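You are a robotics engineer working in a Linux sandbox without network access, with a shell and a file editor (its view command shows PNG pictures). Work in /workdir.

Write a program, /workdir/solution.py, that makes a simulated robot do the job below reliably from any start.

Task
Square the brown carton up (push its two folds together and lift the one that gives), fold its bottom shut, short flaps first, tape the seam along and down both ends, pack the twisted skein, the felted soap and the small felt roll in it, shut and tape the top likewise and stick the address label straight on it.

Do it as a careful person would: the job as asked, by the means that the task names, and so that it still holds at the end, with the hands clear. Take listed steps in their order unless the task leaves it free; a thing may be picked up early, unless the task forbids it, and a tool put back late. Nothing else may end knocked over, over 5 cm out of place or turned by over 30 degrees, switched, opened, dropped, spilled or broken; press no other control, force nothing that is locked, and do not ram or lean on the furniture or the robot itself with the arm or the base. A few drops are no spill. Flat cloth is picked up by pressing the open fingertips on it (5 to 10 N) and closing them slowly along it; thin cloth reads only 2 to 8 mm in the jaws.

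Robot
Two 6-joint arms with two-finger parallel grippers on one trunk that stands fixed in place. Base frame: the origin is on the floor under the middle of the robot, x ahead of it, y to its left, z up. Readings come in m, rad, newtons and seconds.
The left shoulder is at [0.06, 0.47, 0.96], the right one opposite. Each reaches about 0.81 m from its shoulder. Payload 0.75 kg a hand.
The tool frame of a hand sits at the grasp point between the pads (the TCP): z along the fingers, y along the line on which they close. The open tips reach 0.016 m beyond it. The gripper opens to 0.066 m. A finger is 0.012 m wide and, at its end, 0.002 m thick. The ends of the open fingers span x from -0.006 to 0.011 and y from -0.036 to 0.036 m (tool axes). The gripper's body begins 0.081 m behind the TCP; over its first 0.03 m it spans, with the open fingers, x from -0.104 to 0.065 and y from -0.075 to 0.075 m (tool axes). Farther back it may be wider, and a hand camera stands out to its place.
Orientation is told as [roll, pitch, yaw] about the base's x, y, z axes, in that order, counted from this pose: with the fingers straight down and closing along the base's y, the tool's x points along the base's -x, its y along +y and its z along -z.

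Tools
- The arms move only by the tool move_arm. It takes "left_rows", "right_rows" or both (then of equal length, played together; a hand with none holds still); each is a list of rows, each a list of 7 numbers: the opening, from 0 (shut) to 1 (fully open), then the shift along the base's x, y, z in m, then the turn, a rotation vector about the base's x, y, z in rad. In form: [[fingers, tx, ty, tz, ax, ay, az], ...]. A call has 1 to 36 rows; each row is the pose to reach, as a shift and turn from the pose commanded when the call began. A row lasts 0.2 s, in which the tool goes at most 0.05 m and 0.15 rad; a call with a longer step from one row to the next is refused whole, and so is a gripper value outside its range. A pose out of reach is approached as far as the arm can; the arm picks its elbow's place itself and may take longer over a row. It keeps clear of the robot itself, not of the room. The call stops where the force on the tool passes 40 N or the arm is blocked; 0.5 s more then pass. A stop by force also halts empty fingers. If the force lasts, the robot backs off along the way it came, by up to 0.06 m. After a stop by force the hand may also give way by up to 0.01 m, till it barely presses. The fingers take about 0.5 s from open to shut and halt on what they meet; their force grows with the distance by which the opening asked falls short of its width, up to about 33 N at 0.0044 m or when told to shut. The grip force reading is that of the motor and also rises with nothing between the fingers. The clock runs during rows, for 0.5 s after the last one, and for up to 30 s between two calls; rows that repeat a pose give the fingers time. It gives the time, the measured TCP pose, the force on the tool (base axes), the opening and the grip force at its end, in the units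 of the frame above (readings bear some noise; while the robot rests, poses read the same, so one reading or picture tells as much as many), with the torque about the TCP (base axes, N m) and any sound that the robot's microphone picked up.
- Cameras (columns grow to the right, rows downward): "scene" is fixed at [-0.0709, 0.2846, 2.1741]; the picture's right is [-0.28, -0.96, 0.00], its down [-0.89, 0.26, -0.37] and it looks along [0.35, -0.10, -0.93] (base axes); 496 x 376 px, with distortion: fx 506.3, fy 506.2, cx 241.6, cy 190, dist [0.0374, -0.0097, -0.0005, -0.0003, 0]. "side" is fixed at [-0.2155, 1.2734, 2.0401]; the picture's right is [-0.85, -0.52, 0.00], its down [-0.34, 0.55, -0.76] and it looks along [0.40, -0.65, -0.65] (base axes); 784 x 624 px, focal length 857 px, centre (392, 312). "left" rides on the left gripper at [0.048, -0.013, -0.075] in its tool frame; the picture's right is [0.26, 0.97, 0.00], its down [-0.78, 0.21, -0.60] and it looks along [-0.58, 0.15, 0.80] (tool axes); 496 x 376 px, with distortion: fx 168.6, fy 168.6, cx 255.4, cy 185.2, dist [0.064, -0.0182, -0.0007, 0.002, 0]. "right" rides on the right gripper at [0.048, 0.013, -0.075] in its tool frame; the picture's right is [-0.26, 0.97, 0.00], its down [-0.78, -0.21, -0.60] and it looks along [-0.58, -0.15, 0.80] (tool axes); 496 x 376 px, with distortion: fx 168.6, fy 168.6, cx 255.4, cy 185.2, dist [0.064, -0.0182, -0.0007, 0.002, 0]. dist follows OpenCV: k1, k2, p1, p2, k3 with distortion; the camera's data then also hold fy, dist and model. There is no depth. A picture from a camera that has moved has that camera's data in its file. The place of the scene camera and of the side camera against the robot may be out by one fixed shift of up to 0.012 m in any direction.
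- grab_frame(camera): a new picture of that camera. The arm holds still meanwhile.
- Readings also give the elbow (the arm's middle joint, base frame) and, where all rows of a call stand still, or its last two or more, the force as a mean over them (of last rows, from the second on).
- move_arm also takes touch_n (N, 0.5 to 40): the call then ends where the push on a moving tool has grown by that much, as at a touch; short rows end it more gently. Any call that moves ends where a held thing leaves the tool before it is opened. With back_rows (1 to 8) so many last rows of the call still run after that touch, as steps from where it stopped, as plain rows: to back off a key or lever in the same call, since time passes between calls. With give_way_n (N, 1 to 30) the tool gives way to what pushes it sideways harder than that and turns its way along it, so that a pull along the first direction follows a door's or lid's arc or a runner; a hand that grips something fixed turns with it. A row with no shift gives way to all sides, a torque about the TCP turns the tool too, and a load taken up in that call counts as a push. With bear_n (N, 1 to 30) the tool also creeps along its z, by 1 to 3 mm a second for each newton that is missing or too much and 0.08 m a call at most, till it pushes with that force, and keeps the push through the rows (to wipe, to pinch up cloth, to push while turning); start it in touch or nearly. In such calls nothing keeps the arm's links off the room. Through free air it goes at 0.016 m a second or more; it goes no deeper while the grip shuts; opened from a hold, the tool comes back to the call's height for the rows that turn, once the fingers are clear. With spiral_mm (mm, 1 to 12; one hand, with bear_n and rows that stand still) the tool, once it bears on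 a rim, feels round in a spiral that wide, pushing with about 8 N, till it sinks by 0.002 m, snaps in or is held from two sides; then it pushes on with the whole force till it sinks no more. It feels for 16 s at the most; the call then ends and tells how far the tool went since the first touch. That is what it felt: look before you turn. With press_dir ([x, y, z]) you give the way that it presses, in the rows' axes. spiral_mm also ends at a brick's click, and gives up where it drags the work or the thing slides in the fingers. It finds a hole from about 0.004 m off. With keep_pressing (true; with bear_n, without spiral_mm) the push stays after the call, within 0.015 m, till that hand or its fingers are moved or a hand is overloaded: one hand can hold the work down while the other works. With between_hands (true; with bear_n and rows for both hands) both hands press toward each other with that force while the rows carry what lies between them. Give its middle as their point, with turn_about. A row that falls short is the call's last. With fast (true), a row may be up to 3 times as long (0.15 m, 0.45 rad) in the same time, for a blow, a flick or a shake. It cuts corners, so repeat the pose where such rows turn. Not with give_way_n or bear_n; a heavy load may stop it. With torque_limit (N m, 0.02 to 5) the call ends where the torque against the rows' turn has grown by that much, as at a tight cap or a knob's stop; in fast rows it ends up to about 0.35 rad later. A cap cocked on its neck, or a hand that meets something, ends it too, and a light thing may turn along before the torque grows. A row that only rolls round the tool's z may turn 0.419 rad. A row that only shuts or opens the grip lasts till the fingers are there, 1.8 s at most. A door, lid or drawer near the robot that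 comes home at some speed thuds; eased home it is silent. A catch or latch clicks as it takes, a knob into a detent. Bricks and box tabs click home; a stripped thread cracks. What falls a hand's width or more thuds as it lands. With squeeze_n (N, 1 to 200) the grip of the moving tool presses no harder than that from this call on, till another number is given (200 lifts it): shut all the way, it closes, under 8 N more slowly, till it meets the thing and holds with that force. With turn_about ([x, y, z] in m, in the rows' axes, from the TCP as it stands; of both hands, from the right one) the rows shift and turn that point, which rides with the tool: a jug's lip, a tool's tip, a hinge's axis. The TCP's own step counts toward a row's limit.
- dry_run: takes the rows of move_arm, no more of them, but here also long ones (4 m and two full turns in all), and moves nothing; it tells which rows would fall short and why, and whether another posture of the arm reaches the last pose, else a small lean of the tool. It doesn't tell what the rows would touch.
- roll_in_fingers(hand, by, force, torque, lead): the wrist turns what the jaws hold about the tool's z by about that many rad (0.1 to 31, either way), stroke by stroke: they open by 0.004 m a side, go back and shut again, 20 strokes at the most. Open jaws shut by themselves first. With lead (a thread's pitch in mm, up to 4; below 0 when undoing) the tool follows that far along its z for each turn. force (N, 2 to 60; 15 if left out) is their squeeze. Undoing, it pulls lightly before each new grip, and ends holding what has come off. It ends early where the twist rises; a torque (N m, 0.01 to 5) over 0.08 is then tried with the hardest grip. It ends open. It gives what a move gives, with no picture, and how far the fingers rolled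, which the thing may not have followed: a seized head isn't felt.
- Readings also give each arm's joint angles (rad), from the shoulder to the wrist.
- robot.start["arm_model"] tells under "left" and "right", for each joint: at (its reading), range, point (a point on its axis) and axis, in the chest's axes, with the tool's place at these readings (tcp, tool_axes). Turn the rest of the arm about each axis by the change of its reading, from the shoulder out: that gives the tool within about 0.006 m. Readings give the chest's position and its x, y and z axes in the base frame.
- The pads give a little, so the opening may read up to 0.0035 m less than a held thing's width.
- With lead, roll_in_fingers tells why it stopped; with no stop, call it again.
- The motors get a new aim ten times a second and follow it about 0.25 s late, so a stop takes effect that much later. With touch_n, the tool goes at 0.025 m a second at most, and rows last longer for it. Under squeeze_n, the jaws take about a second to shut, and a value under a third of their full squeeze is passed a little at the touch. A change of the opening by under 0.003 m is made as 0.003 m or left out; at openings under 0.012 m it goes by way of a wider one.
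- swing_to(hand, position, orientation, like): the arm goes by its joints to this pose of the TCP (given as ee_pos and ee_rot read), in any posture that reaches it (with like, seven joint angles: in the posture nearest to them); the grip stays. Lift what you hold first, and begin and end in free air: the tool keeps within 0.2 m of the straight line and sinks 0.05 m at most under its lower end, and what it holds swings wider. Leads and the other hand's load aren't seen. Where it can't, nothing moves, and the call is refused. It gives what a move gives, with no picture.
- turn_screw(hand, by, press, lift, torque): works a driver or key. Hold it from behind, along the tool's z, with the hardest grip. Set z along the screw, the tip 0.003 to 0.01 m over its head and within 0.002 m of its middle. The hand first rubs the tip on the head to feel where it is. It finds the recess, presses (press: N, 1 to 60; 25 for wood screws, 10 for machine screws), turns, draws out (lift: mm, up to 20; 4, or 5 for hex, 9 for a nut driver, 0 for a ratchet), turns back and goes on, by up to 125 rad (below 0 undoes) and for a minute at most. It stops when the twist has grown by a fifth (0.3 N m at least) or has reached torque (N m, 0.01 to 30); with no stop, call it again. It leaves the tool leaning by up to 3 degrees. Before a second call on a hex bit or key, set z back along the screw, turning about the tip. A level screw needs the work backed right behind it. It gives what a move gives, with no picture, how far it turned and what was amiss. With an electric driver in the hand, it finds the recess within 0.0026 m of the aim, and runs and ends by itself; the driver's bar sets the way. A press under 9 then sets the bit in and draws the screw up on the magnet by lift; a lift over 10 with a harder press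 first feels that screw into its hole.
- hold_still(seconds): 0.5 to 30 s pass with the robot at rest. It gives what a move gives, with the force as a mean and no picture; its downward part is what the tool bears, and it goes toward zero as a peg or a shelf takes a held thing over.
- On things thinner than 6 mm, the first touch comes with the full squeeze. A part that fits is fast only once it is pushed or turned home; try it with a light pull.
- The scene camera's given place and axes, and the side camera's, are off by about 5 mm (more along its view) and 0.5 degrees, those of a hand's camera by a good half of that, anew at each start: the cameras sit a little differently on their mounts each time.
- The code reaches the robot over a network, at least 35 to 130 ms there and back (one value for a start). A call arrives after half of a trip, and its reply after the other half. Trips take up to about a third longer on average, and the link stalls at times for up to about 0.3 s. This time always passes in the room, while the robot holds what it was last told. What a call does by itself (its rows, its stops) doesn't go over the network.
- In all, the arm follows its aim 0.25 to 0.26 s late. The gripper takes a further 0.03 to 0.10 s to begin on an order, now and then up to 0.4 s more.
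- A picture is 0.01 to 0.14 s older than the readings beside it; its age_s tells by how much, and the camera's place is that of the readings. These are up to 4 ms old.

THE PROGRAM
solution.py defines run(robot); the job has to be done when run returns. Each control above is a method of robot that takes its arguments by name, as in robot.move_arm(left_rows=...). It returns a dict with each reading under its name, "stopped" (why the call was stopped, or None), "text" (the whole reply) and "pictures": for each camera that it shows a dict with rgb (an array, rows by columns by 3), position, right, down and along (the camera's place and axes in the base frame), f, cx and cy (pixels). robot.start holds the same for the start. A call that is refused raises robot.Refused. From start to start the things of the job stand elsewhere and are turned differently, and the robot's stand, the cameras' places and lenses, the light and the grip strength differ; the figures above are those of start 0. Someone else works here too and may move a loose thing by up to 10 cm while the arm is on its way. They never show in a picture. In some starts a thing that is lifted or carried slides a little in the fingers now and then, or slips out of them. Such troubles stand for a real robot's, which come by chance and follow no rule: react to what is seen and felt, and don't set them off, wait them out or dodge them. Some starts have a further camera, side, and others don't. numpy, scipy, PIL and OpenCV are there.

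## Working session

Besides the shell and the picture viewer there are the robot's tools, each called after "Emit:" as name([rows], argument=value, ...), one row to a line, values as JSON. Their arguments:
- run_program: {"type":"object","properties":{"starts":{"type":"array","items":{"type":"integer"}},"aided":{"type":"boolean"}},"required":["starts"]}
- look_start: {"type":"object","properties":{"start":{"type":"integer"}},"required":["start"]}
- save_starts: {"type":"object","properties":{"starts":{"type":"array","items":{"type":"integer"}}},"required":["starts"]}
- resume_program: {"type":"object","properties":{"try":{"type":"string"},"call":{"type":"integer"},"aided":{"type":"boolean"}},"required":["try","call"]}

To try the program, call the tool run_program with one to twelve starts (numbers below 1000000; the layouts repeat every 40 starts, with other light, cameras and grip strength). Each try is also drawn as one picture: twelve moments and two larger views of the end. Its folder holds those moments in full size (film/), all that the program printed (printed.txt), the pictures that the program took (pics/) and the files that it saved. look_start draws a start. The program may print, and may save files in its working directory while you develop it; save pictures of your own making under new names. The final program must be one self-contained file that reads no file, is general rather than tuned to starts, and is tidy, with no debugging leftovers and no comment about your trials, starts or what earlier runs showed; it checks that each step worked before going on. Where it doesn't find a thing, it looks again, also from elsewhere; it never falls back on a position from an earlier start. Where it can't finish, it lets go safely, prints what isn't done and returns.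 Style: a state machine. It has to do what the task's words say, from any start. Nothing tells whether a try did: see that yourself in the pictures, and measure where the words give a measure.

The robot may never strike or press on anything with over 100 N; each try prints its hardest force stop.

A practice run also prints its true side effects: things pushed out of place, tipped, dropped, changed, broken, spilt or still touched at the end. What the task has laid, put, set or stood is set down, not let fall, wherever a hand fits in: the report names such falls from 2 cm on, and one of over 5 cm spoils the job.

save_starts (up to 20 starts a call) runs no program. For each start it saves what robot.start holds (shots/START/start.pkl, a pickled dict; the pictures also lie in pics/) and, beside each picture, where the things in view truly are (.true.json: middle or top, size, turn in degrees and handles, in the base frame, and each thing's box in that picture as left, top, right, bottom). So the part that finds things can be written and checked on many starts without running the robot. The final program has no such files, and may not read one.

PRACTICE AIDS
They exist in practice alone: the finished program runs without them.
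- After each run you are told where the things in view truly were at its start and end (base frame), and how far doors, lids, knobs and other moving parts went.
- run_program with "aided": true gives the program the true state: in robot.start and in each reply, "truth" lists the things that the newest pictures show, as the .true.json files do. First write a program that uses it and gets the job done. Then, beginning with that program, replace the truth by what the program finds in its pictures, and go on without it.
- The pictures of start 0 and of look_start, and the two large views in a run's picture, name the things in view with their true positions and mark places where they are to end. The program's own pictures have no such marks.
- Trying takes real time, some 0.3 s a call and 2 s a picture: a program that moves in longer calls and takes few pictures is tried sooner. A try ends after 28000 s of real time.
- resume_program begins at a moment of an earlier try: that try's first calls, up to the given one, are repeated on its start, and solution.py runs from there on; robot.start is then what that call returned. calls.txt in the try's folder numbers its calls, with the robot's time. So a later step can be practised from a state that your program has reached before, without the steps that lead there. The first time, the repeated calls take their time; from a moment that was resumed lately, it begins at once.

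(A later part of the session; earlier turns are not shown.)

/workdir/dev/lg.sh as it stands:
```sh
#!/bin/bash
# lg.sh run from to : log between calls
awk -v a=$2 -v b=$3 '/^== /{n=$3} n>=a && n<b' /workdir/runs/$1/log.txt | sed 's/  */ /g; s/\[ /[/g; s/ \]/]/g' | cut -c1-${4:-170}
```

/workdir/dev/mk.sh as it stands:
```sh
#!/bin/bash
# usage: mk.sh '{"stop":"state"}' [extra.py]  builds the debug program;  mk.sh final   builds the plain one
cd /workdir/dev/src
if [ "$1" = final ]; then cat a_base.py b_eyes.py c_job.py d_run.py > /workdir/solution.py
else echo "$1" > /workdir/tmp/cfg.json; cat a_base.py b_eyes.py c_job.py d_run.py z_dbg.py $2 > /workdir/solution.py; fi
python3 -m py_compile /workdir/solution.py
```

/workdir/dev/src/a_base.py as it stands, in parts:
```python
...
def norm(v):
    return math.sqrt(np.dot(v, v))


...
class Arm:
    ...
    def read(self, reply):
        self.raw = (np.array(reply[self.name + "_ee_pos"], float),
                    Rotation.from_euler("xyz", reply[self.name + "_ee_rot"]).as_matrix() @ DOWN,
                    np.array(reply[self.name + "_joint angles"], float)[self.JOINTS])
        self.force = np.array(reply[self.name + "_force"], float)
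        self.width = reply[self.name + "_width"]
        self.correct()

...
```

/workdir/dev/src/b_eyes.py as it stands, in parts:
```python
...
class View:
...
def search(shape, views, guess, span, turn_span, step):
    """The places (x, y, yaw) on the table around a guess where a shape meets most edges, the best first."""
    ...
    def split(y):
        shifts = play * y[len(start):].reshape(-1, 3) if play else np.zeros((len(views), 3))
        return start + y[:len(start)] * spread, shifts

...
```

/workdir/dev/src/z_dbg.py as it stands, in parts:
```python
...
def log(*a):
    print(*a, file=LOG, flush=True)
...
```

```bash
cd /workdir; sed -n '/def to_handle/,/def check_tape/p' dev/src/c_job.py; sed -n '/^def gun_seat/,/^def matches/p' dev/src/b_eyes.py
```

```text
    def to_handle(self, place, tilt, skew, behind=0.0, roll=180):
        """The way down to the tape gun's handle; it slants where the arm would be too stretched to lift the gun."""
        p, axes = level(place, TABLE + 0.029) + rot(Z, place[2]) @ (HANDLE - behind * X), lean(place[2] + skew, tilt, roll)
        back = ramp(self.R.range_to(p), 0.56, 0.63, 0, 0.06) * heading(place[2])
        return [(p + z * Z - k * back, axes, 0.85) for z, k in ((0.13, 1), (0.062, 0), (0, 0))]

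    @property
    def gun_astray(self):
        return norm((self.places["gun"] - self.homes["gun"][0]) * vec(1, 1, 0.0015)) > 0.02

    def hemming(self, *grasp):
        """How deep the hand at the gun's handle, fingers and all, would reach into what stands around."""
        return overlap(self.R.balls(*self.to_handle(self.places["gun"], *grasp)[2]), self.solid["label"] + self.solid.get("carton", []))

    def seat_cost(self, seat):
        way = self.taping(seat)
        return self.R.rate(way)[0] + 40 * max(0.0, self.R.postures(*way[1][:2])[1] + 0.04)

    def grasp_gun(self, options, yielding=0.0):
        """Shut the right hand on the gun's handle; tells whether it holds it. Its home yields by a share to where it lies."""
        R, old = self.R, self.homes["gun"][0]

        def home():
            return old + yielding * (self.places["gun"] - old)

        way = self.reach_for(R, "gun", options, lambda *grasp: self.to_handle(self.places["gun"], *grasp) + self.to_handle(home(), *grasp)[::-1])
        if yielding and self.gun_astray and self.hemming(35, 0) > 0.004:
            raise Trouble("the fingers have no room at the tape gun")
        self.go({R: way[2]}, step=0.012)
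        self.hands.jaws([R], 0)
        if not 0.018 < R.width < 0.026:
            self.let_go(R)
            return False
        self.taken(R, "gun", home(), way[:2:-1])
        return True

    def drag_gun(self):
        """Slide the tape gun to its home, by the part of its handle that the fingers get at."""
        R = self.R
        try:
            self.locate("gun", R)
        except Unseen:
            return "lay_gun"
        grasps = [(tilt, 0, behind, roll) for tilt in (-20, 0, 20, 35) for behind in (0, 0.04, 0.08) for roll in (0, 180)]
        if self.gun_astray and self.grasp_gun([(100 * self.hemming(*grasp) + 10 * grasp[2], *grasp) for grasp in grasps]):
            (home, way), R.holds = self.homes["gun"], None
            self.go({R: (*way[2], None, 0.5 * GUN_WEIGHT)}, step=0.005, swing=0.04)
            self.note("gun", home)
        return "recover"

    def lay_gun(self):
        """A tape gun that has come to stand on its roller is taken by the top of its roll and leant back onto its side."""
        R, name = self.R, "standing gun"

        def way(tilt, roll):
            edge = level(place) + rot(Z, place[2]) @ vec(HUB[0], 0.029, 0)
            top, axes = rot(Z, place[2]) @ vec(0, -0.029, 0.09), lean(place[2], tilt, roll)
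            tips = [rot(heading(place[2]), -angle) for angle in (0, 14, 28, 42)]
            return [tip_at(edge + top + 0.06 * Z, axes, 1)] + [tip_at(edge + tip @ top, tip @ axes) for tip in tips]

        self.places[name] = self.places["gun"]
        self.locate(name, R)
        place, self.solid["gun"] = self.places.pop(name), self.solid.pop(name)
        poses = way(*self.hands.enter(R, [(0.01 * tilt, tilt, roll) for tilt in (0, 15, 30) for roll in (0, 180)], way))
        self.go({R: poses[1]}, step=0.01)
        self.hands.jaws([R], 0)
        self.go({R: poses[2:]}, step=0.008)
        self.note("gun", place + 0.07 * heading(place[2] + 90))
        self.let_go(R)
        return "drag_gun"

    def take_gun(self):
        """A gun that someone has moved will be put back midway between its two places."""
        R = self.R
        if not self.grasp_gun([(self.seat_cost(gun_seat(tilt)) + 0.04 * abs(skew), tilt, skew)
                               for tilt in range(25, 41, 5) for skew in (-6, -3, 0, 3, 6)], 0.5):
            return "recover" if self.gun_astray else "take_gun"
        self.seat = gun_seat(math.degrees(math.acos(-R.R[2, 2])))
        self.go({R: (self.to_handle(self.places["gun"], 0, 0)[0][0], None, None, GUN_WEIGHT)}, step=0.015)
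        return "right_gun"

    def right_gun(self):
        """A gun that has sagged in the fingers shortens the reach: it is set right against the carton's side."""
        R, right = self.R, heading(self.carton.yaw - 90)
        best = min(map(gun_seat, range(28, 45, 4)), key=self.seat_cost)

        def way(x, pitch):
            poses = [(self.gun_pose(seat, x, z, pitch), off) for seat, z, off in
                     ((self.seat, 0.04, 0.14), (self.seat, -0.025, 0.125), (self.seat, -0.025, 0.103), (best, -0.025, 0.1), (best, -0.02, 0.125), (best, 0.05, 0.125))]
            return [(p + off * right, *more) for (p, *more), off in poses]

        options = [(3 * abs(x - 0.04), x, pitch) for x in (0.0, 0.04, 0.08) for pitch in (-70, -90, -110, -130)]
        self.seat_gun()
        chosen = self.hands.enter(R, options, way)
        for _ in range(3):
            self.seat_gun()
            if self.seat_cost(self.seat) < self.seat_cost(best) + 0.35 or self.seat[1][2, 0] < best[1][2, 0] + 0.07:
                break
            self.go({R: way(*chosen)}, step=0.012, swing=0.06)
        return "tape"

    def seat_gun(self):
        """Look how the gun sits in the right hand."""
        if self.R.width < 0.012:
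            raise Trouble("the tape gun is not in the hand")
        seat, share = find_held_gun(self.eyes.look(self.R), self.R.p, self.R.R)
        origin, axes = self.seat = seat if share > 0.72 else self.seat
        self.R.load = np.array([(*(origin + axes @ part), radius) for part, radius in
                                ((HUB, 0.058), (ROLLER - 0.02 * X, 0.035), (HANDLE - 0.09 * X, 0.018))])

    @property
    def roller(self):
        return self.seat[0] + self.seat[1] @ ROLLER

    @property
    def roller_at(self):
        """Where the roller is, from the middle of the carton's top and in its axes."""
        return (self.R.p + self.R.R @ self.roller - self.carton.top) @ rot(Z, self.carton.yaw)

    def gun_pose(self, seat, x, z, pitch, forward=0.0, down=0.0):
        """The way point for a point of the roller's way. At the walls the gun is turned against the arm's yielding."""
        seam = heading(self.carton.yaw)
        nose, side = sin(pitch) * Z - cos(pitch) * seam, np.cross(seam, Z)
        axes = rot(Z, -np.sign(x) * ramp(abs(x), 0.08, 0.119, 0, 4)) @ np.column_stack([nose, np.cross(side, nose), side]) @ seat[1].T
        return self.carton.top + x * seam + z * Z - axes @ (seat[0] + seat[1] @ ROLLER), axes, None, GUN_WEIGHT + forward * seam - down * Z

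    def taping(self, seat):
        return [self.gun_pose(seat, *point) for point in sum(TO_THE_WALL + ON_THE_WALL[:1] + UP_THE_WALL + ONTO_THE_TOP + ALONG_THE_TOP + DOWN_THE_WALL, [])]

    def seat_under(self, push=0.0):
        """The gun twists in the fingers as it is pushed against a wall: its seat once that push has dropped to this."""
        now = self.R.push @ heading(self.carton.yaw)
        back = rot(Z, azimuth(self.seat[1][:, 0]) * (min(push / now, 1.0) - 1 if abs(now) > 1 else 0.0))
        return back @ self.seat[0], back @ self.seat[1]

    def roll_tape(self, stretches, *axes):
        """Lead the roller, steering it sideways and along these axes. Gives the number of rips heard as the tape unrolls."""
        self.hands.heard = ""
        for stretch in stretches:
            self.seat_gun()
            self.go({self.R: [self.gun_pose(self.seat_under(*point[3:4]), *point) for point in stretch]}, step=0.007)
            for axis in (heading(self.carton.yaw + 90), *axes):
                self.R.steer(axis, self.roller)
        return self.hands.heard.count("rip")

    def start_tape(self):
        """Press the roller on the far wall, harder and higher till the tape takes, and roll it onto the top. Tells whether that worked."""
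        self.roll_tape(TO_THE_WALL)
        for effort, stretch in zip(EFFORTS, ON_THE_WALL):
            if self.roll_tape([stretch]):
                break
        rips = self.roll_tape(harder(UP_THE_WALL, max(effort, EFFORTS[1])) + ONTO_THE_TOP)
        caught = bool(self.roller_at[0] > 0.085)
        return rips + self.roll_tape(OVER_THE_EDGE * caught + ALONG_THE_TOP[:1]) >= 2 and self.roller_at[0] < 0.07

    def end_tape(self):
        """Roll down the near wall; again and harder where the tape does not take or the roller rides up over the edge."""
        for effort in EFFORTS:
            rips = 0
            for stretch in harder(DOWN_THE_WALL, effort):
                rips += self.roll_tape([stretch], Z)
                x, _, z = self.roller_at
                if x > -0.105 and z > -0.008:
                    break
            if rips >= 2 and z < -0.025:
                return True
        return False

    def tear_tape(self):
        """Tip the gun onto its blade and lift it off, as far as the wrist can follow."""
        R, (x, _, z) = self.R, self.roller_at
        for less in (0, 12, 24, 36):
            way = [self.gun_pose(self.seat, 1.3 * x, z + 0.015, ramp(x, -0.12, 0.12, -130 - less / 2, -95)),
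                   self.gun_pose(self.seat, 1.25 * x, z + 0.14, -110 + less * np.sign(x))]
            if R.strain(self.hands.sample(R, [R.aim] + way), R.aim_q) < 2:
                break
        self.go({R: way}, step=0.012)

    def step_aside(self):
        """Take the left hand off the carton."""
        L, left = self.L, heading(self.carton.yaw + 90)
        self.go({L: [(L.p + 0.04 * Z, None, None, NONE), (L.p + 0.055 * Z + 0.1 * left,)]}, step=0.02)

    def steady(self):
        """Press the shut carton down with the left hand, beside the seam."""
        inward = self.carton.crease(LEFT)[2]

        def press(roll):
            point, axes = self.carton.top - 0.047 * inward + 0.015 * heading(self.carton.yaw), lean(azimuth(inward), 45, roll)
            return [tip_at(point + 0.05 * Z - 0.02 * inward, axes, 0, NONE), tip_at(point + 0.012 * Z, axes), tip_at(point, axes, 0, -12 * Z)]

        way = press(*self.hands.enter(self.L, [(0.0, roll) for roll in (90, -90)], press))
        self.go({self.L: way[1]}, free=True)
        self.go({self.L: way[2]}, step=0.006)

    def tape(self):
        """Roll tape up the far wall, along the seam and down the near wall, and tear it off over the blade.

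        The left hand holds the flaps down till the tape does, and then steps aside.
        """
        self.hands.enter(self.R, [(0.0,)], lambda: self.taping(self.seat), ["carton", "hand"])
        laid = self.start_tape()
        if laid and self.L.grip:
            self.step_aside()
            self.steady()
        laid = laid and self.roll_tape(ALONG_THE_TOP[1:]) >= 4 and self.end_tape()
        self.tear_tape()
        if not laid and self.visits["tape"] % 2:
            return "right_gun"
        self.step_aside()
        return "put_gun"

    def put_gun(self):
        self.seat_gun()
        self.put_back(self.R)
        return "check_tape"

    def check_tape(self):
def gun_seat(tilt, twist=0.0, roll=0.0, *slid):
    """The tape gun's origin and axes in the frame of the tool that holds it."""
    axes = rot(Z, twist) @ lean(0, tilt, 180).T @ rot(X, roll)
    return -axes @ (HANDLE + (slid or NONE)), axes


def find_held_gun(view, p, R):
    """The tape gun's seat in the tool at p, R, and how well it shows."""
    def rim(radius, z, angles=range(0, 360, 8)):
        return [(HUB + z * Z + radius * heading(a - 4), HUB + z * Z + radius * heading(a + 4), 1) for a in angles]

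    def seated(numbers):
        return moved(moved(shape, *gun_seat(*numbers)), p, R)

    shape = outline(rim(0.0364, 0.0235) + rim(0.053, 0.0235) + rim(0.053, -0.0238, range(140, 200, 6))
                    + [(vec(-0.144, y, 0.0136), vec(-0.022, y, 0.0136), 20) for y in (-0.0288, -0.0088)]
                    + [(vec(x, -0.025, 0.0136), vec(x, -0.013, 0.0136), 6) for x in (-0.1496, -0.0185)])
    view.robot[:] = 0
    guesses = [(tilt, twist, 0, slid, 0, 0) for tilt in range(10, 61, 3) for twist in range(-15, 16, 3) for slid in (-0.006, 0.002, 0.01)]
    points, tangents, _ = map(np.array, zip(*map(seated, guesses)))
    best = None, -1.0
    for k in np.argsort(-view.match(view.response(3), points, tangents).sum(axis=1))[:40]:
        fit = refine(seated, guesses[k], (8, 5, 2, 0.01, 0.003, 0.005), [view], (0.008, 0.005, 0.003, 0.002, 0.0015))
        best = max(best, fit, key=lambda fit: fit[1])
        if best[1] > 0.785:
            break
    return gun_seat(*best[0]), best[1]


def matches(views):
```

```bash
cd /workdir; sed -n 1,28p dev/src/c_job.py | cut -c1-170; sed -n 33,66p dev/src/c_job.py | cut -c1-170; dev/lg.sh 177_start203 662 662 210 | grep -v held | sed -n 1,42p | cut -c1-150; grep -nE "^ *(29[0-9]|30[01])\b" runs/177_start203/calls.txt | cut -c1-140
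```

```text
# ---------------------------------------------------------------- the job

TRIES = 12
# Angles of flaps from upright, inward. A short flap only passes between long flaps that are ajar.
AJAR, HALF_SHUT, SHUT = -6.0, 25.0, 87.0
GUN_WEIGHT = 3.5 * Z
# The way of the gun's roller, in stretches of points: toward the far end, up from the top, pitch of the gun, push
# toward the far end and push down.
TO_THE_WALL = [[(0.145, 0.04, -98), (0.14, -0.036, -82)]]
ON_THE_WALL = [[(0.119, -0.036, -79, -8)], [(0.119, -0.032, -79, -9)], [(0.119, -0.026, -80, -10)], [(0.119, -0.022, -81, -11.2)]]
UP_THE_WALL = [[(0.119, -0.018, -82, -8.5), (0.119, 0.002, -90, -8)]]
ONTO_THE_TOP = [[(0.119, 0.009, -102, -6.5), (0.115, 0.017, -112, -3), (0.095, 0.014, -116, 0, 2.5)],
                [(0.067, 0.012, -116, 0, 8)]]
OVER_THE_EDGE = [[(0.085, 0.028, -116), (0.07, 0.028, -116), (0.07, 0.012, -116, 0, 8.5)]]
ALONG_THE_TOP = [[(0.03, 0.012, -110, 0, 8.5)],
                 [(0.0, 0.012, -110, 0, 8.5), (-0.03, 0.012, -115, 0, 8.5)],
                 [(-0.06, 0.012, -125, 0, 8), (-0.08, 0.012, -135, 0, 7.5)],
                 [(-0.105, 0.012, -146, 0, 7.5), (-0.134, 0.006, -155, 0, 2.5), (-0.132, 0.0, -162)]]
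DOWN_THE_WALL = [[(-0.126, -0.007, -162)], [(-0.119, -0.007, -162, 2)], [(-0.119, -0.009, -162, 4)], [(-0.119, -0.011, -162, 6)],
                 [(-0.119, -0.028, -158, 6)], [(-0.119, -0.052, -152, 6)]]
EFFORTS = 1.0, 1.12, 1.25, 1.4
# The things to pack and where each is laid: from the carton's middle toward its far end and to the left, and the height
# from which it is lowered by feel. They keep to the near end, so that the far flap has room to be creased.
ITEMS = {"skein": (-0.025, -0.034, 0.043), "soap": (-0.025, 0.029, 0.05), "roll": (-0.033, -0.007, 0.057)}
SIZES = {"skein": (0.15, 0.038, 0.037), "roll": (0.13, 0.037, 0.038), "soap": (0.082, 0.054, 0.032)}
# Where the left hand looks from at first (x, y, z, heading, tilt, roll); the right hand mirrors it.


def apart(a, b):
    """How far two places (x, y, yaw) differ, with a turn counted 0.1 m from its middle."""
    return norm(np.subtract(a[:2], b[:2])) + 0.1 * abs(math.radians(wrap(a[2] - b[2], 180)))


def harder(stretches, effort):
    return [[(*point[:3], *(effort * push for push in point[3:])) for point in stretch] for stretch in stretches]


def footprint(name, place):
    """The blocks that a thing fills."""
    parts = {"gun": [((0.04, 0.0085), (0.104, 0.104, 0.058)), ((-0.09, -0.018), (0.13, 0.024, 0.046)), ((0.12, -0.035), (0.07, 0.06, 0.054))],
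             "standing gun": [((0, 0), (0.3, 0.06, 0.11))],
             "label": [((0.026, 0), (0.13, 0.12, 0.075))]}.get(name) or [((0, 0), SIZES[name])]
    return [block(level(place) + rot(Z, place[2]) @ vec(*middle, size[2] / 2), place[2], size) for middle, size in parts]


def sprawl(place, fingers=True):
    """Balls that fill the room which the flat carton, and the hands at its folds, take on the table."""
    spots = [(x, y, 0.012) for x in (-0.097, -0.04, 0.18, 0.237) for y in np.linspace(-0.113, 0.113, 7)]
    spots += [(-0.128, -0.02, 0.026), (-0.128, 0.02, 0.026), (ramp(place[1], 0.1, 0.15, -0.175, -0.128), 0, 0.022),
              (0.272, -0.01, 0.024), (0.272, 0.01, 0.024)] * fingers
    return np.array([(*(level(place, TABLE + 0.019) + rot(Z, place[2]) @ vec(x, y, 0)), radius) for x, y, radius in spots])


def lying(place, opening):
    """The carton that lies on a long wall at a place, with the short walls raised by an angle."""
    return Carton("lying", *(place + 0.072 * cos(opening) * heading(place[2])), opening - 90)


class Job:
    """A state machine: each state does one step, checks it and names the next state."""
290:290 466.4 s move_arm
291:291 466.5 s grab_frame
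292:292 467.8 s move_arm
293:293 472.7 s move_arm
294:294 475.5 s move_arm
295:295 477.1 s swing_to
296:296 479.9 s move_arm
297:297 481.0 s move_arm
298:298 482.6 s move_arm
299:299 482.7 s grab_frame
300:300 486.8 s move_arm
301:301 486.9 s grab_frame
```

```bash
cd /workdir; dev/lg.sh 177_start203 660 670 210 | grep -v held | sed -n 1,36p | cut -c1-130;  dev/lg.sh 177_start203 530 540 210 | grep -v held | sed -n 14,34p | cut -c1-130; dev/mk.sh '{"stop":"right_gun","peek":["step_aside","steady","roll_tape"],"every":3,"cams":["scene","right","left"],"lines":2}'
```

```text
== tape 662
 choose right [] [0.7 0.3 1.2 0.4 0.8 -0.6] 0.36
 [663 1146s travel:558] r [0.498 -0.047 1.14] e[-4 1 0] r1 F[-7 -6 -8] w0.0218 T0.28 g21
 [665 1150s roll_tape:1974] r [0.543 -0.073 1.057] e[1 -2 2] r1 F[-1 0 -2] w0.0218 T0.16 g22
 rips0 at [144 -2 -34]
 [667 1152s roll_tape:1974] r [0.52 -0.054 1.049] e[-10 13 -2] r4 F[7 1 -4] w0.0228 T0.76 g22
 rips0 at [111 2 -41]
 [669 1153s roll_tape:1974] r [0.516 -0.049 1.057] e[-15 16 1] r6 F[-4 -5 -5] w0.0241 T0.93 g21
 heard rip
 rips1 at [109 3 -35]
 [671 1156s roll_tape:1974] r [0.491 -0.037 1.092] e[-12 12 -7] r5 F[13 3 -5] w0.0248 T0.60 g21
 heard rip, rip
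 [673 1160s roll_tape:1974] r [0.405 -0.003 1.109] e[-1 -2 0] r0 F[5 8 2] w0.0218 T0.27 g21
 heard rip
 [675 1162s roll_tape:1974] r [0.381 0.004 1.105] e[5 -5 -4] r2 F[4 5 3] w0.0218 T0.44 g21
 heard rip
 rips4 at [81 -6 10]
 [677 1164s roll_tape:1974] r [0.368 0.014 1.111] e[7 -2 -3] r3 F[-1 -4 3] w0.0218 T0.59 g21
 heard rip
 rips1 at [46 -1 11]
 [678 1169s step_aside:2015] l [0.337 0.13 0.969] e[0 0 -1] r0 F[4 -6 0] w0.0521
 choose left [90.0] [0.6 0.5 1.3 -2.3 -1.3 -0.1] 0.79
 [679 1171s travel:553] l [0.413 0.14 1.114] e[-1 0 -1] r0 F[0 0 -3] w0.0
 [680 flip left] None
 [681 1177s travel:558] l [0.4 0.062 0.963] e[-1 1 -1] r0 F[-8 4 -1] w0.0
 [682 1178s steady:2026] l [0.392 0.04 0.927] e[0 -2 1] r1 F[3 0 2] w0.0
 [683 1179s steady:2027] l [0.39 0.042 0.91] e[-2 0 -4] r1 F[-1 1 15] w0.0
 [685 1183s roll_tape:1974] r [0.3 0.047 1.106] e[8 -1 -4] r4 F[2 -3 5] w0.0221 T0.54 g21
 heard rip, rip
 [687 1188s roll_tape:1974] r [0.198 0.094 1.075] e[6 1 -7] r3 F[1 -8 -1] w0.0221 T0.39 g21
 heard rip, rip
 [689 1193s roll_tape:1974] r [0.09 0.128 1.004] e[4 1 0] r2 F[2 -7 -2] w0.0218 T0.53 g21
 heard rip, rip
 rips6 at [-131 1 -5]
 [691 1194s roll_tape:1974] r [0.093 0.124 0.996] e[4 0 0] r2 F[0 1 -2] w0.0218 T0.56 g20
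 rips0 at [-125 1 -12]
 [545 928s roll_tape:1974] r [0.517 -0.042 1.054] e[-17 16 -8] r7 F[16 5 -4] w0.0248 T0.87 g21
 heard rip
 rips1 at [110 0 -38]
 [547 931s roll_tape:1974] r [0.488 -0.03 1.094] e[-17 14 -7] r6 F[13 4 -4] w0.0257 T0.65 g21
 heard rip
 [549 936s roll_tape:1974] r [0.406 0.002 1.11] e[-2 -2 0] r0 F[6 6 2] w0.0218 T0.29 g21
 heard rip
 [551 938s roll_tape:1974] r [0.385 0.014 1.106] e[4 -4 -4] r2 F[4 4 3] w0.0218 T0.37 g21
 heard rip
 rips3 at [80 -4 10]
 [553 939s roll_tape:1974] r [0.37 0.023 1.111] e[5 -3 -4] r3 F[0 -2 0] w0.0221 T0.44 g22
 heard rip
 rips1 at [43 -3 10]
 [554 944s step_aside:2015] l [0.332 0.129 0.969] e[0 -2 -1] r0 F[4 -8 0] w0.0518
 heard rip
 choose left [90.0] [0.6 0.5 1.3 -2.3 -1.3 -0.1] 0.80
 [555 947s travel:553] l [0.446 0.055 1.127] e[-2 0 -2] r1 F[-4 5 -1] w0.0
 [556 flip left] None
 [557 951s travel:558] l [0.407 0.07 0.964] e[2 2 0] r0 F[-6 3 -1] w0.0
 heard rip, snap
 [558 952s steady:2026] l [0.396 0.048 0.926] e[0 -1 0] r1 F[2 0 3] w0.0
```

Emit:
resume_program(try="177_start203", call=275, aided=true)

```text
start 203: the program ran to its end; ended at 687 s after 189 calls; force stops 1, the hardest at 40 N; side effects: order back is still touched; order gun is still touched; order skein is still touched; picture: runs/178_start203/film.png
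truly, at the start (base frame, m): brown carton middle [0.375, 0.128, 0.742], turned -95.0 degrees; twisted skein middle [0.245, 0.292, 0.758], turned 50.0 degrees; brown carton inside top [0.33, 0.131, 0.813], turned -95.0 degrees; felted soap middle [0.353, 0.356, 0.756], turned 91.0 degrees; small felt roll middle [0.455, 0.315, 0.759], turned 129.0 degrees; address label middle [0.298, -0.443, 0.815], turned -115.0 degrees; leaflet middle [0.584, 0.32, 0.887], turned -90.0 degrees; brown carton left wall middle [0.378, 0.163, 0.748], turned to 2.0 degrees (shut 90.0, open 0.0); brown carton back bottom flap middle [0.277, -0.005, 0.751], turned to 0.0 degrees (shut 90.0, open 0.0); brown carton left top flap middle [0.46, 0.156, 0.748], turned to 0.0 degrees (shut 90.0, open 0.0); brown carton back wall middle [0.364, -0.012, 0.751], turned to 178.0 degrees (shut 90.0, open 0.0); brown carton left bottom flap middle [0.295, 0.169, 0.748], turned to 0.0 degrees (shut 90.0, open 0.0); bobbin winder plug middle [0.702, 0.36, 0.995], turned 90.0 degrees; brown carton front top flap middle [0.461, 0.121, 0.742], turned to 0.0 degrees (shut 90.0, open 0.0); brown carton front bottom flap middle [0.289, 0.135, 0.742], turned to 0.0 degrees (shut 90.0, open 0.0); brown carton back top flap middle [0.45, -0.019, 0.751], turned to 0.0 degrees (shut 90.0, open 0.0)
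truly, at the end (base frame, m): brown carton middle [0.343, 0.143, 0.861], turned 28.0 degrees; twisted skein middle [0.238, 0.302, 0.758], turned 41.0 degrees; brown carton inside top [0.308, 0.206, 0.906], turned 28.0 degrees; felted soap middle [0.353, 0.365, 0.756], turned 94.0 degrees; small felt roll middle [0.455, 0.315, 0.759], turned 129.0 degrees; address label middle [0.298, -0.443, 0.815], turned -115.0 degrees; brown carton back wall middle [0.279, 0.272, 0.861], turned to 92.5 degrees (shut 90.0, open 0.0); brown carton back bottom flap middle [0.296, 0.241, 0.912], turned to 90.3 degrees (shut 90.0, open 0.0); brown carton front bottom flap middle [0.326, 0.174, 0.912], turned to 90.3 degrees (shut 90.0, open 0.0); brown carton left bottom flap middle [0.249, 0.172, 0.908], turned to 90.0 degrees (shut 90.0, open 0.0); brown carton back top flap middle [0.279, 0.273, 0.775], turned to -1.5 degrees (shut 90.0, open 0.0); brown carton left wall middle [0.217, 0.157, 0.861], turned to 87.5 degrees (shut 90.0, open 0.0); teal tape gun middle [0.35, 0.037, 0.827], turned -75.0 degrees; brown carton right bottom flap middle [0.373, 0.243, 0.908], turned to 90.0 degrees (shut 90.0, open 0.0); brown carton left top flap middle [0.217, 0.157, 0.779], turned to -0.3 degrees (shut 90.0, open 0.0); brown carton front top flap middle [0.34, 0.148, 0.775], turned to 7.5 degrees (shut 90.0, open 0.0)
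truly, parts that move: brown carton left wall turns from 90 (shut) to 0 (open) degrees: 2 at the start, 2 to 135 on the way, 87.5 at the end; brown carton back bottom flap turns from 90 (shut) to 0 (open) degrees: 0 at the start, 0 to 90.3 on the way, 90.3 at the end; brown carton left top flap turns from 90 (shut) to 0 (open) degrees: 0 at the start, -1.1 to 0 on the way, -0.3 at the end; brown carton back wall turns from 90 (shut) to 0 (open) degrees: 178 at the start, 45 to 178 on the way, 92.5 at the end; brown carton left bottom flap turns from 90 (shut) to 0 (open) degrees: 0 at the start, -1.5 to 105.7 on the way, 90 at the end; brown carton front top flap turns from 90 (shut) to 0 (open) degrees: 0 at the start, 0 to 17.9 on the way, 7.5 at the end; brown carton front bottom flap turns from 90 (shut) to 0 (open) degrees: 0 at the start, -4 to 90.5 on the way, 90.3 at the end; brown carton back top flap turns from 90 (shut) to 0 (open) degrees: 0 at the start, -1.6 to 4.5 on the way, -1.5 at the end
resumed 177_start203/state275.key tape 0.002
  STOP 296 in row 11 (right hand): the held thing left the tool; the commanded pose is now th
tape: stopped in row 11 (right hand): the held thing left the tool; the commanded pose is now the measured one
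lay_gun: the standing gun is not to be seen
  REACH let_go:1625 right short 0.029 to [ 0.263 -0.023  0.977] q [ 1.2   0.84  0.58 -0.16  2.1   2.72]
  REACH free_hands:1270 right short 0.040 to [ 0.252 -0.053  1.082] q [ 1.2   0.63  0.58 -0.19  2.19  2.68]
lay_gun: the standing gun is not to be seen
lay_gun: the standing gun is not to be seen
lay_gun: the standing gun is not to be seen
  FIT 410 bot 0.364 0.020 -55 sh-10 q0.48 ? ? -25,-14,-4@90/90 ?
  FIT 414 bot 0.363 0.020 -54 sh-11 q0.55 ? ? -27,-15,-4@-4/90 ?
  tape [ 0.06  0.28  0.47  0.04  0.3   0.66  0.64  -inf  -inf -0.   -0.  ]
  tape [ 0.11  0.28  0.47  0.04  0.3   0.66  0.65  -inf  -inf  0.   -0.  ]
  STOP 437 in row 7 (right hand): the force on the tool passed its limit at 40 N (the reading
shove: stopped in row 7 (right hand): the force on the tool passed its limit at 40 N (the readings are from after the stop); the commanded pose is now the measured one
tape@275 recover@296 drag_gun@299 lay_gun@310 recover@321 drag_gun@325 lay_gun@336 recover@347 drag_gun@351 lay_gun@362 recover@373 drag_gun@377 lay_gun@388 recover@399 inspect@403 check_tape@418 shove@430 recover@437 -> recover
```

```bash
cd /workdir; dev/lg.sh 178_start203 275 276 230 | cut -c1-200 | head -70; ls runs/178_start203/pics | grep png | sort -n | sed -n 1,75p | tr '\n' ' '
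```

```text
== tape 275
 choose right [] [0.7 0.3 1.2 0.4 0.7 -0.6] 0.38
 [276 450s travel:558] r [0.497 -0.047 1.143] e[-2 2 3] r1 F[-7 -6 -6] w0.0218 T0.27 g21
 held 34/1 roller [0.159 0.034 0.111] q0.79
 [278 454s roll_tape:1974] r [0.539 -0.073 1.056] e[1 -1 -1] r0 F[-4 -1 -3] w0.0218 T0.14 g21
 W87.5 Wb92.5 bb90.3 bt-1.5 fb90.3 ft10.7 lb90.0 lt-1.1 rb90.1 c [0.323, -0.058, 0.86] -26 t90 ROLLER [144. 5. -37.] psi -83 err [-2. -4. 0.] axis -3.4 0.1
 rips0 at [142 -1 -37]
 held 35/0 roller [0.158 0.034 0.112] q0.79
 [280 456s roll_tape:1974] r [0.514 -0.054 1.047] e[-12 14 -7] r4 F[14 4 -3] w0.0224 T0.76 g21
 W87.5 Wb92.5 bb90.3 bt-1.4 fb90.3 ft10.7 lb90.0 lt-1.1 rb90.1 c [0.323, -0.058, 0.86] -26 t90 ROLLER [123. 8. -50.] psi -85 err [-13. 1. 4.] axis -0.3 0.3
 rips0 at [109 2 -46]
 held 34/-4 roller [0.162 0.021 0.11] q0.79
 [282 457s roll_tape:1974] r [0.511 -0.05 1.053] e[-17 17 -5] r6 F[1 -1 -7] w0.0241 T0.93 g21
 W87.5 Wb92.5 bb90.3 bt-1.4 fb90.3 ft10.7 lb90.0 lt-1.1 rb90.1 c [0.323, -0.058, 0.86] -26 t90 ROLLER [122. 6. -46.] psi -87 err [-14. 4. 5.] axis 0.9 1.0
 rips0 at [107 2 -41]
 held 32/-10 roller [0.167 0.007 0.105] q0.79
 [284 459s roll_tape:1974] r [0.511 -0.05 1.057] e[-16 16 -9] r6 F[12 2 -4] w0.0251 T0.95 g21
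 heard rip
 W87.5 Wb92.5 bb90.3 bt-1.5 fb90.3 ft10.7 lb90.0 lt-1.1 rb90.1 c [0.323, -0.058, 0.86] -26 t90 ROLLER [124. 2. -44.] psi -87 err [-10. 5. 5.] axis 1.1 2.1
 rips1 at [111 0 -39]
 held 30/-13 roller [0.172 -0.004 0.099] q0.79
 [286 462s roll_tape:1974] r [0.484 -0.036 1.097] e[-15 15 -6] r6 F[13 3 -4] w0.0257 T0.71 g21
 heard rip
 W87.5 Wb92.5 bb90.3 bt-1.5 fb90.3 ft10.7 lb90.0 lt-1.0 rb90.1 c [0.323, -0.058, 0.86] -26 t90 ROLLER [125. 5. -9.] psi -97 err [-10. 3. 2.] axis 0.7 1.8
 held 28/-15 roller [0.175 -0.013 0.095] q0.80
 [288 467s roll_tape:1974] r [0.398 -0.002 1.113] e[-1 -2 0] r1 F[5 7 1] w0.0218 T0.23 g20
 heard rip, rip
 W87.5 Wb92.5 bb90.3 bt-1.4 fb90.3 ft10.7 lb90.0 lt-1.0 c [0.323, -0.058, 0.86] -26 t90 ROLLER [97. -5. 11.] psi -115 err [38. -15. 20.] axis 5.5 3.0
 held 25/1 roller [0.177 0.037 0.085] q0.79
 [290 469s roll_tape:1974] r [0.377 0.008 1.107] e[3 -6 -5] r3 F[4 5 4] w0.0218 T0.41 g21
 W87.5 Wb92.5 bb90.3 bt-1.4 fb90.3 ft10.6 lb90.0 lt-1.0 c [0.323, -0.058, 0.86] -26 t90 ROLLER [90. 8. 10.] psi -120 err [-13. -8. 0.] axis 2.4 -1.0
 rips3 at [81 -6 10]
 held 26/-0 roller [0.178 0.032 0.088] q0.79
 [292 471s roll_tape:1974] r [0.362 0.018 1.114] e[5 -2 -3] r2 F[-1 -3 1] w0.0218 T0.48 g21
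 heard rip
 W87.5 Wb92.5 bb90.3 bt-1.4 fb90.3 ft10.6 lb90.0 lt-1.0 c [0.323, -0.058, 0.86] -26 t90 ROLLER [49. 7. 11.] psi -113 err [-7. -5. -0.] axis 1.9 -0.6
 rips1 at [43 -1 10]
 [293 476s step_aside:2015] l [0.332 0.12 0.969] e[1 -1 0] r0 F[4 -7 0] w0.0515
 W87.5 Wb92.5 bb90.3 bt1.4 fb90.4 ft7.8 lb90.0 lt-1.0 c [0.325, -0.054, 0.861] -26 t90 ROLLER [47. 5. 11.] psi -113 err [-8. -6. 0.] axis 2.2 -1.1
 choose left [90.0] [0.6 0.5 1.3 -2.3 -1.3 -0.1] 0.80
 [294 480s travel:553] l [0.444 0.045 1.129] e[-1 -1 1] r0 F[-4 5 0] w0.0
 [295 flip left] None
 STOP 296 in row 11 (right hand): the held thing left the tool; the commanded pose is now th
 TROUBLE stopped in row 11 (right hand): the held thing left the tool; the commanded pose is now the measured one
 [296 485s travel:558] l [0.399 0.062 0.964] e[0 0 0] r0 F[-1 0 -1] w0.0
 heard rip, snap, thud
 ^ raised in travel:558
310_right.png 313_right.png 315_scene.png 316_right.png 317_left.png 318_right.png 320_scene.png 321_right.png 322_left.png 323_right.png 325_scene.png 326_right.png 327_left.png 328_right.png 330_scene.png 331_right.png 332_left.png 333_right.png 335_scene.png 336_right.png 337_left.png 338_right.png 340_scene.png 341_right.png 342_left.png 343_right.png 345_scene.png 346_right.png 347_left.png 348_right.png 350_scene.png 351_right.png 352_left.png 354_scene.png 355_right.png 356_left.png 363_right.png 364_scene.png 366_right.png 367_scene.png 369_right.png 370_scene.png 372_right.png 373_scene.png 374_right.png 375_scene.png 377_right.png 378_scene.png 380_right.png 381_scene.png 383_right.png 384_scene.png 389_right.png 390_scene.png 392_right.png 393_scene.png 395_right.png 396_scene.png 398_right.png 399_scene.png 400_right.png 401_scene.png 403_right.png 404_scene.png 406_right.png 407_scene.png 409_right.png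 410_scene.png 415_right.png 416_scene.png 418_right.png 419_scene.png 421_right.png 422_scene.png 424_right.png 
```

```bash
cd /workdir; sed -n '/    def sample/,$p' dev/src/a_base.py; sed -n '/    def balls/,/    def [a-z_]*(self/p' dev/src/a_base.py | head -40; grep -n "^HAND\|^def overlap" -A12 dev/src/a_base.py | head -60
```

```text
    def sample(self, arm, way):
        return self.fill({arm: way}, {arm: (*way[0][:2], arm.grip, NONE)}, 0.05, 0.25)[arm]

    def rate(self, arm, way, ignore=()):
        """What a way costs in reach, joint room and overlap of the hand's body with things."""
        poses = self.sample(arm, way)
        cost, first = arm.rate(poses)
        balls = np.vstack([arm.balls(p, R) for p, R, *_ in poses])
        return cost + 80 * overlap(balls, self.obstacles(arm, ignore)), first

    def choose(self, arm, options, way_for, ignore=()):
        """Of options (dislike, arguments for way_for), the arguments of the cheapest way, its posture and its cost."""
        best = None
        for dislike, *arguments in sorted(options, key=lambda o: o[0]):
            if best and dislike >= best[2]:
                break
            cost, first = self.rate(arm, way_for(*arguments), ignore)
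            if not best or dislike + cost < best[2]:
                best = arguments, first, dislike + cost
        return best

    def enter(self, arm, options, way_for, ignore=()):
        """Travel to the first point of the cheapest way and give its arguments."""
        arguments, first, _ = self.choose(arm, options, way_for, ignore)
        self.travel({arm: way_for(*arguments)[0]}, {arm: first})
        return arguments

    def route(self, arm, goal, q, grip):
        """Postures that lead to q with least overlap: directly, over higher points or by the arm's own side."""
        blocks, widest = self.obstacles(arm), max(grip, arm.grip)

        def raised(pose, near, up, back):
            back = max(back, 1.2 * arm.postures(pose[0] + up * Z, pose[1])[1] + 0.02)
            return arm.ik(pose[0] + up * Z + back * unit(level(arm.shoulder - pose[0], 0)), pose[1], near)[0]

        def steps(stops, pace):
            out = []
            for a, b in zip([arm.aim_q] + stops, stops):
                n = max(1, math.ceil(np.abs((b - a) * pace).max()))
                out += [a + (b - a) * k / n for k in range(1, n + 1)]
            return out

        def reach(postures):
            return depths(np.vstack([arm.balls(*arm.pose(s), widest) for s in postures]) + vec(0, 0, 0, 0.02), blocks)

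        lifts = ((0.08, 0.0), (0.16, 0.06))
        starts = [[]] + [[raised(arm.aim, arm.aim_q, *lift)] for lift in lifts]
        ends = [[]] + [[raised(goal, q, *lift)] for lift in lifts]
        aside = np.r_[arm.ik(vec(0.3, 0.36 * arm.side, 1.1), lean(0, 20))[0][:3], (arm.aim_q + q)[3:] / 2]
        routes = [a + middle + b + [q] for middle in ([], [aside]) for a in starts for b in ends]
        best, unavoidable = None, reach([arm.aim_q, q])
        for stops in sorted(routes, key=lambda stops: len(steps(stops, self.PACE))):
            depth = (reach(steps(stops, self.PACE)) - unavoidable).max()
            if not best or depth < best[0] - 0.002:
                best = depth, stops
            if depth < 0.002:
                break
        return steps(best[1], self.PACE)

    def flip(self, arm, q):
        """Rows cannot lead the wrist through its straight position, but a swing by the joints can. Tells whether it did."""
        p, R = arm.command(*arm.pose(q), q)
        try:
            reply = self.robot.swing_to(hand=arm.name, position=p.tolist(), like=np.insert(q - arm.offset, 2, 0.0).tolist(),
                                        orientation=Rotation.from_matrix(R @ DOWN).as_euler("xyz").tolist())
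        except self.robot.Refused:
            return False
        self.note(reply)
        arm.aim, arm.aim_q, arm.cmd = arm.pose(q), q, (p, R)
        if reply["stopped"]:
            arm.halt([arm.cmd] * 2, True)
            raise Stopped(reply["stopped"])
        return True

    def flip_aside(self, arm):
        """Bend the wrist the other way high up on the arm's own side."""
        before = np.r_[arm.ik(vec(0.4, 0.4 * arm.side, 1.2), lean(0, 50))[0][:3], 0, 0.3 * np.sign(arm.aim_q[4]), 0]
        self.travel({arm: arm.pose(before)}, {arm: before})
        if not self.flip(arm, before * vec(1, 1, 1, 1, -1, 1)):
            raise Stopped(f"the {arm.name} wrist does not swing over")

    def travel(self, goals, postures=None):
        """Go by the joints to way points in free air."""
        ways = {}
        for arm, goal in goals.items():
            p, R, grip, push = (*goal, None, None)[:4]
            q = arm.ik(p, R, (postures or {}).get(arm, arm.rate([goal])[1]))[0]
            route = [arm.aim_q] + self.route(arm, goal, q, arm.grip if grip is None else grip)
            ways[arm] = [(*arm.pose(s), grip, push) for s in route]
            if q[4] * arm.aim_q[4] < 0:
                bends = np.sign(q[4]) * np.array(route)[:, 4]
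                before = max(np.flatnonzero(bends < -0.3), default=0)
                after = min(before + np.flatnonzero(bends[before:] > 0.3), default=len(route) - 1)
                self.go({arm: ways[arm][:before + 1]}, step=0.045, swing=0.14)
                if not self.flip(arm, route[after]):
                    self.flip_aside(arm)
                    return self.travel(goals, {**(postures or {}), arm: q})
                ways[arm] = ways[arm][after:]
        self.go(ways, step=0.045, swing=0.14, free=True)
    def balls(self, p, R, grip=None):
        """The hand as balls; with an opening also its fingers and what they hold."""
        local = self.BODY
        if grip is not None:
            fingers = [[0.002, k * (grip * JAWS / 2 + y), z, r] for k in (1, -1)
                       for y, z, r in ((0.002, 0.01, 0.007), (0.006, -0.012, 0.013), (0.012, -0.04, 0.022))]
            local = np.vstack([local, fingers, self.load])
        return np.column_stack([p + local[:, :3] @ R.T, local[:, 3]])

    def blocks(self):
124:def overlap(balls, blocks):
125-    return depths(balls, blocks).max(initial=0.0)
126-
127-
128-# ---------------------------------------------------------------- arms
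129-
130-class Arm:
131-    """Kinematics, corrected readings and the running command of one arm."""
132-
133-    JOINTS = [0, 1, 3, 4, 5, 6]
134-    FRICTION = vec(0.0018, 0.0104, 0.0068, 0.0039, 0.0031, 0.0031)
135-    SAG = vec(0.0, 0.0375, 0.0174, 0.006, 0.051, 0.0)
136-    GIVE = 1 / vec(70, 250, 230, 80, 150, 80)
```

```bash
cd /workdir; cat > tmp/fl.py <<'E'
import glob,re,numpy as np
n=0;k=0
for run in sorted(glob.glob('runs/1[5-7]*_start*')):
    try: t=open(run+'/log.txt').read()
    except: continue
    if not t.startswith('== survey'): continue
    for i,s in enumerate([s for s in re.split(r'^== ',t,flags=re.M) if s.startswith('tape ')]):
        m=re.search(r'step_aside:\d+\] l (\[.*?\])(.*?)steady',s,re.S)
        if m:
            n+=1
            if 'flip' in m[2] or 'heard' in m[2]:
                k+=1; print(run[5:],i,m[1],re.findall(r'choose left (.*)',m[2]),re.findall(r'travel:\d+\] l (\[.*?\])',m[2])[0],'flip' in m[2],re.findall('heard (.*)',m[2]))
print(n,k)
E
python3 tmp/fl.py | tr -s ' ' | tail -42
```

```text
157_start150 0 [0.343 0.123 0.971] ['[-90.0] [ 0.6 0.6 1.2 0.8 1.3 -0.1] 0.06'] [0.411 0.059 0.966] False [' rip']
157_start151 0 [0.398 0.12 0.966] ['[-90.0] [0.5 0.8 0.8 0.8 1.6 0. ] 0.42'] [0.462 0.048 0.965] False [' rip']
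157_start154 0 [0.39 0.11 0.969] ['[-90.0] [0.6 0.8 0.8 0.8 1.5 0. ] 0.43'] [0.456 0.042 0.966] False [' rip']
157_start155 0 [0.327 0.125 0.969] ['[-90.0] [ 0.6 0.5 1.4 0.8 1.3 -0.1] 0.06'] [0.399 0.067 0.964] False [' rip']
158_start158 0 [0.332 0.122 0.97 ] ['[-90.0] [ 0.6 0.5 1.3 0.8 1.3 -0.1] 0.06'] [0.402 0.062 0.964] False [' rip']
158_start163 0 [0.334 0.119 0.968] ['[90.0] [ 0.6 0.5 1.3 -2.3 -1.3 -0.1] 0.80'] [0.411 0.13 1.116] True []
169_start172 0 [0.341 0.118 0.968] ['[-90.0] [ 0.6 0.6 1.2 0.8 1.4 -0.1] 0.06'] [0.413 0.056 0.965] False [' rip']
169_start173 0 [0.386 0.162 0.97 ] ['[-90.0] [ 0.5 0.6 1.1 0.8 1.5 -0.1] 0.11'] [0.453 0.099 0.964] False [' rip']
172_start181 0 [0.396 0.107 0.967] ['[-90.0] [0.6 0.9 0.6 0.8 1.6 0. ] 0.56'] [0.461 0.039 0.966] False [' rip']
172_start185 0 [0.377 0.112 0.967] ['[-90.0] [ 0.5 0.7 0.9 0.8 1.5 -0. ] 0.27'] [0.45 0.053 0.966] False [' rip']
175_start187 0 [0.33 0.124 0.969] ['[-90.0] [ 0.6 0.5 1.3 0.8 1.3 -0.1] 0.06'] [0.401 0.062 0.964] False [' rip']
175_start189 0 [0.322 0.127 0.968] ['[-90.0] [ 0.6 0.5 1.4 0.8 1.3 -0.1] 0.06'] [0.395 0.068 0.965] False [' rip']
177_start200 0 [0.385 0.112 0.966] ['[-90.0] [ 0.6 0.8 0.9 0.8 1.5 -0. ] 0.34'] [0.452 0.051 0.965] False [' rip']
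177_start203 0 [0.332 0.12 0.969] ['[90.0] [ 0.6 0.5 1.3 -2.3 -1.3 -0.1] 0.80'] [0.444 0.046 1.128] True [' rip', ' rip, snap']
177_start203 2 [0.337 0.128 0.971] ['[90.0] [ 0.6 0.5 1.3 -2.3 -1.3 -0.1] 0.80'] [0.451 0.054 1.13 ] True [' rip, snap']
177_start203 4 [0.332 0.129 0.969] ['[90.0] [ 0.6 0.5 1.3 -2.3 -1.3 -0.1] 0.80'] [0.446 0.055 1.127] True [' rip', ' rip, snap']
177_start203 6 [0.337 0.13 0.969] ['[90.0] [ 0.6 0.5 1.3 -2.3 -1.3 -0.1] 0.79'] [0.413 0.14 1.114] True []
120 17
```

```bash
cd /workdir; cat > tmp/fl2.py <<'E'
import glob,re,numpy as np,collections
C=collections.Counter(); D=collections.defaultdict(list)
for run in sorted(glob.glob('runs/1[5-7]*_start*')):
    try: t=open(run+'/log.txt').read()
    except: continue
    if not t.startswith('== survey'): continue
    pos={}; st=None
    for m in re.finditer(r'step_aside:\d+\].*\n(?:.*heard.*\n)? *choose left (\[.*?\])',t): C[m[1]]+=1
    for line in t.split('\n'):
        if line.startswith('=='): st=line.split()[1]
        for a,p in re.findall(r' ([lr]) \[([-\d. ]+)\] e',line): pos[a]=np.array(p.split(),float)
        m=re.search(r'flip (l|r)',line)
        if m: D[st,m[1]].append((round(float(np.linalg.norm(pos['l']-pos['r'])),2),run[5:]))
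print(C)
for k,v in D.items(): print(k,len(v),sorted(v)[:3])
E
python3 tmp/fl2.py; sed -n '/    def blocks(self):/,+8p;/    def obstacles/,+6p' dev/src/a_base.py; grep -n "BODY = " -A4 dev/src/a_base.py; grep -n "PACE" dev/src/a_base.py | head -2
```

```text
Counter({'[-90.0]': 97, '[90.0]': 23})
('tape', 'l') 6 [(0.08, '177_start203'), (0.09, '177_start203'), (0.09, '177_start203')]
('check_tape', 'l') 6 [(0.46, '177_start203'), (0.48, '150_start123'), (0.48, '158_start163')]
('take_label', 'r') 27 [(0.24, '158_start163'), (0.48, '153_start131'), (0.48, '169_start171')]
('stick_label', 'r') 26 [(0.53, '153_start186'), (0.54, '177_start226'), (0.67, '150_start127')]
('inspect', 'r') 1 [(0.39, '158_start163')]
('tape', 'r') 1 [(0.56, '177_start203')]
('put_gun', 'r') 1 [(0.68, '177_start203')]
('shove', 'r') 6 [(0.22, '177_start203'), (0.22, '177_start203'), (0.22, '177_start203')]
    def blocks(self):
        """The hand and forearm, where they are aimed, as obstacles for the other arm."""
        p, R = self.aim
        points = self.fk(self.aim_q)[2]
        spans = [((-0.02, -0.077, -0.115), (0.02, 0.077, -0.076)), ((-0.12, -0.025, -0.14), (0.066, 0.025, -0.08)),
                 ((-0.04, -0.04, -0.24), (0.04, 0.04, -0.1)),
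                 ((-0.02, -0.02 - self.grip * JAWS / 2, -0.08), (0.025, 0.02 + self.grip * JAWS / 2, -0.02))]
        hand = [(p + R @ np.add(low, high) / 2, R, np.subtract(high, low) / 2) for low, high in spans]
        return hand + [block(points[4] + (points[2] - points[4]) * k, 0, [0.07] * 3) for k in (0.2, 0.4, 0.6)]
    def obstacles(self, arm, ignore=()):
        found = [] if "hand" in ignore else self.other(arm).blocks()
        return found + [b for name, blocks in self.solid.items() if name not in ignore for b in blocks]

    def sample(self, arm, way):
        return self.fill({arm: way}, {arm: (*way[0][:2], arm.grip, NONE)}, 0.05, 0.25)[arm]

137:    BODY = np.array([[0, y, -0.095, 0.02] for y in (-0.06, -0.03, 0, 0.03, 0.06)]
138-                    + [[0, 0, z, 0.042] for z in (-0.125, -0.16, -0.2)]
139-                    + [[0.05, 0, -0.088, 0.018], [-0.06, 0, -0.115, 0.028], [-0.095, 0, -0.112, 0.028]])
140-
141-    def __init__(self, name, start):
333:    PACE = vec(16, 16, 14, 9, 10, 9)
511:        for stops in sorted(routes, key=lambda stops: len(steps(stops, self.PACE))):
```

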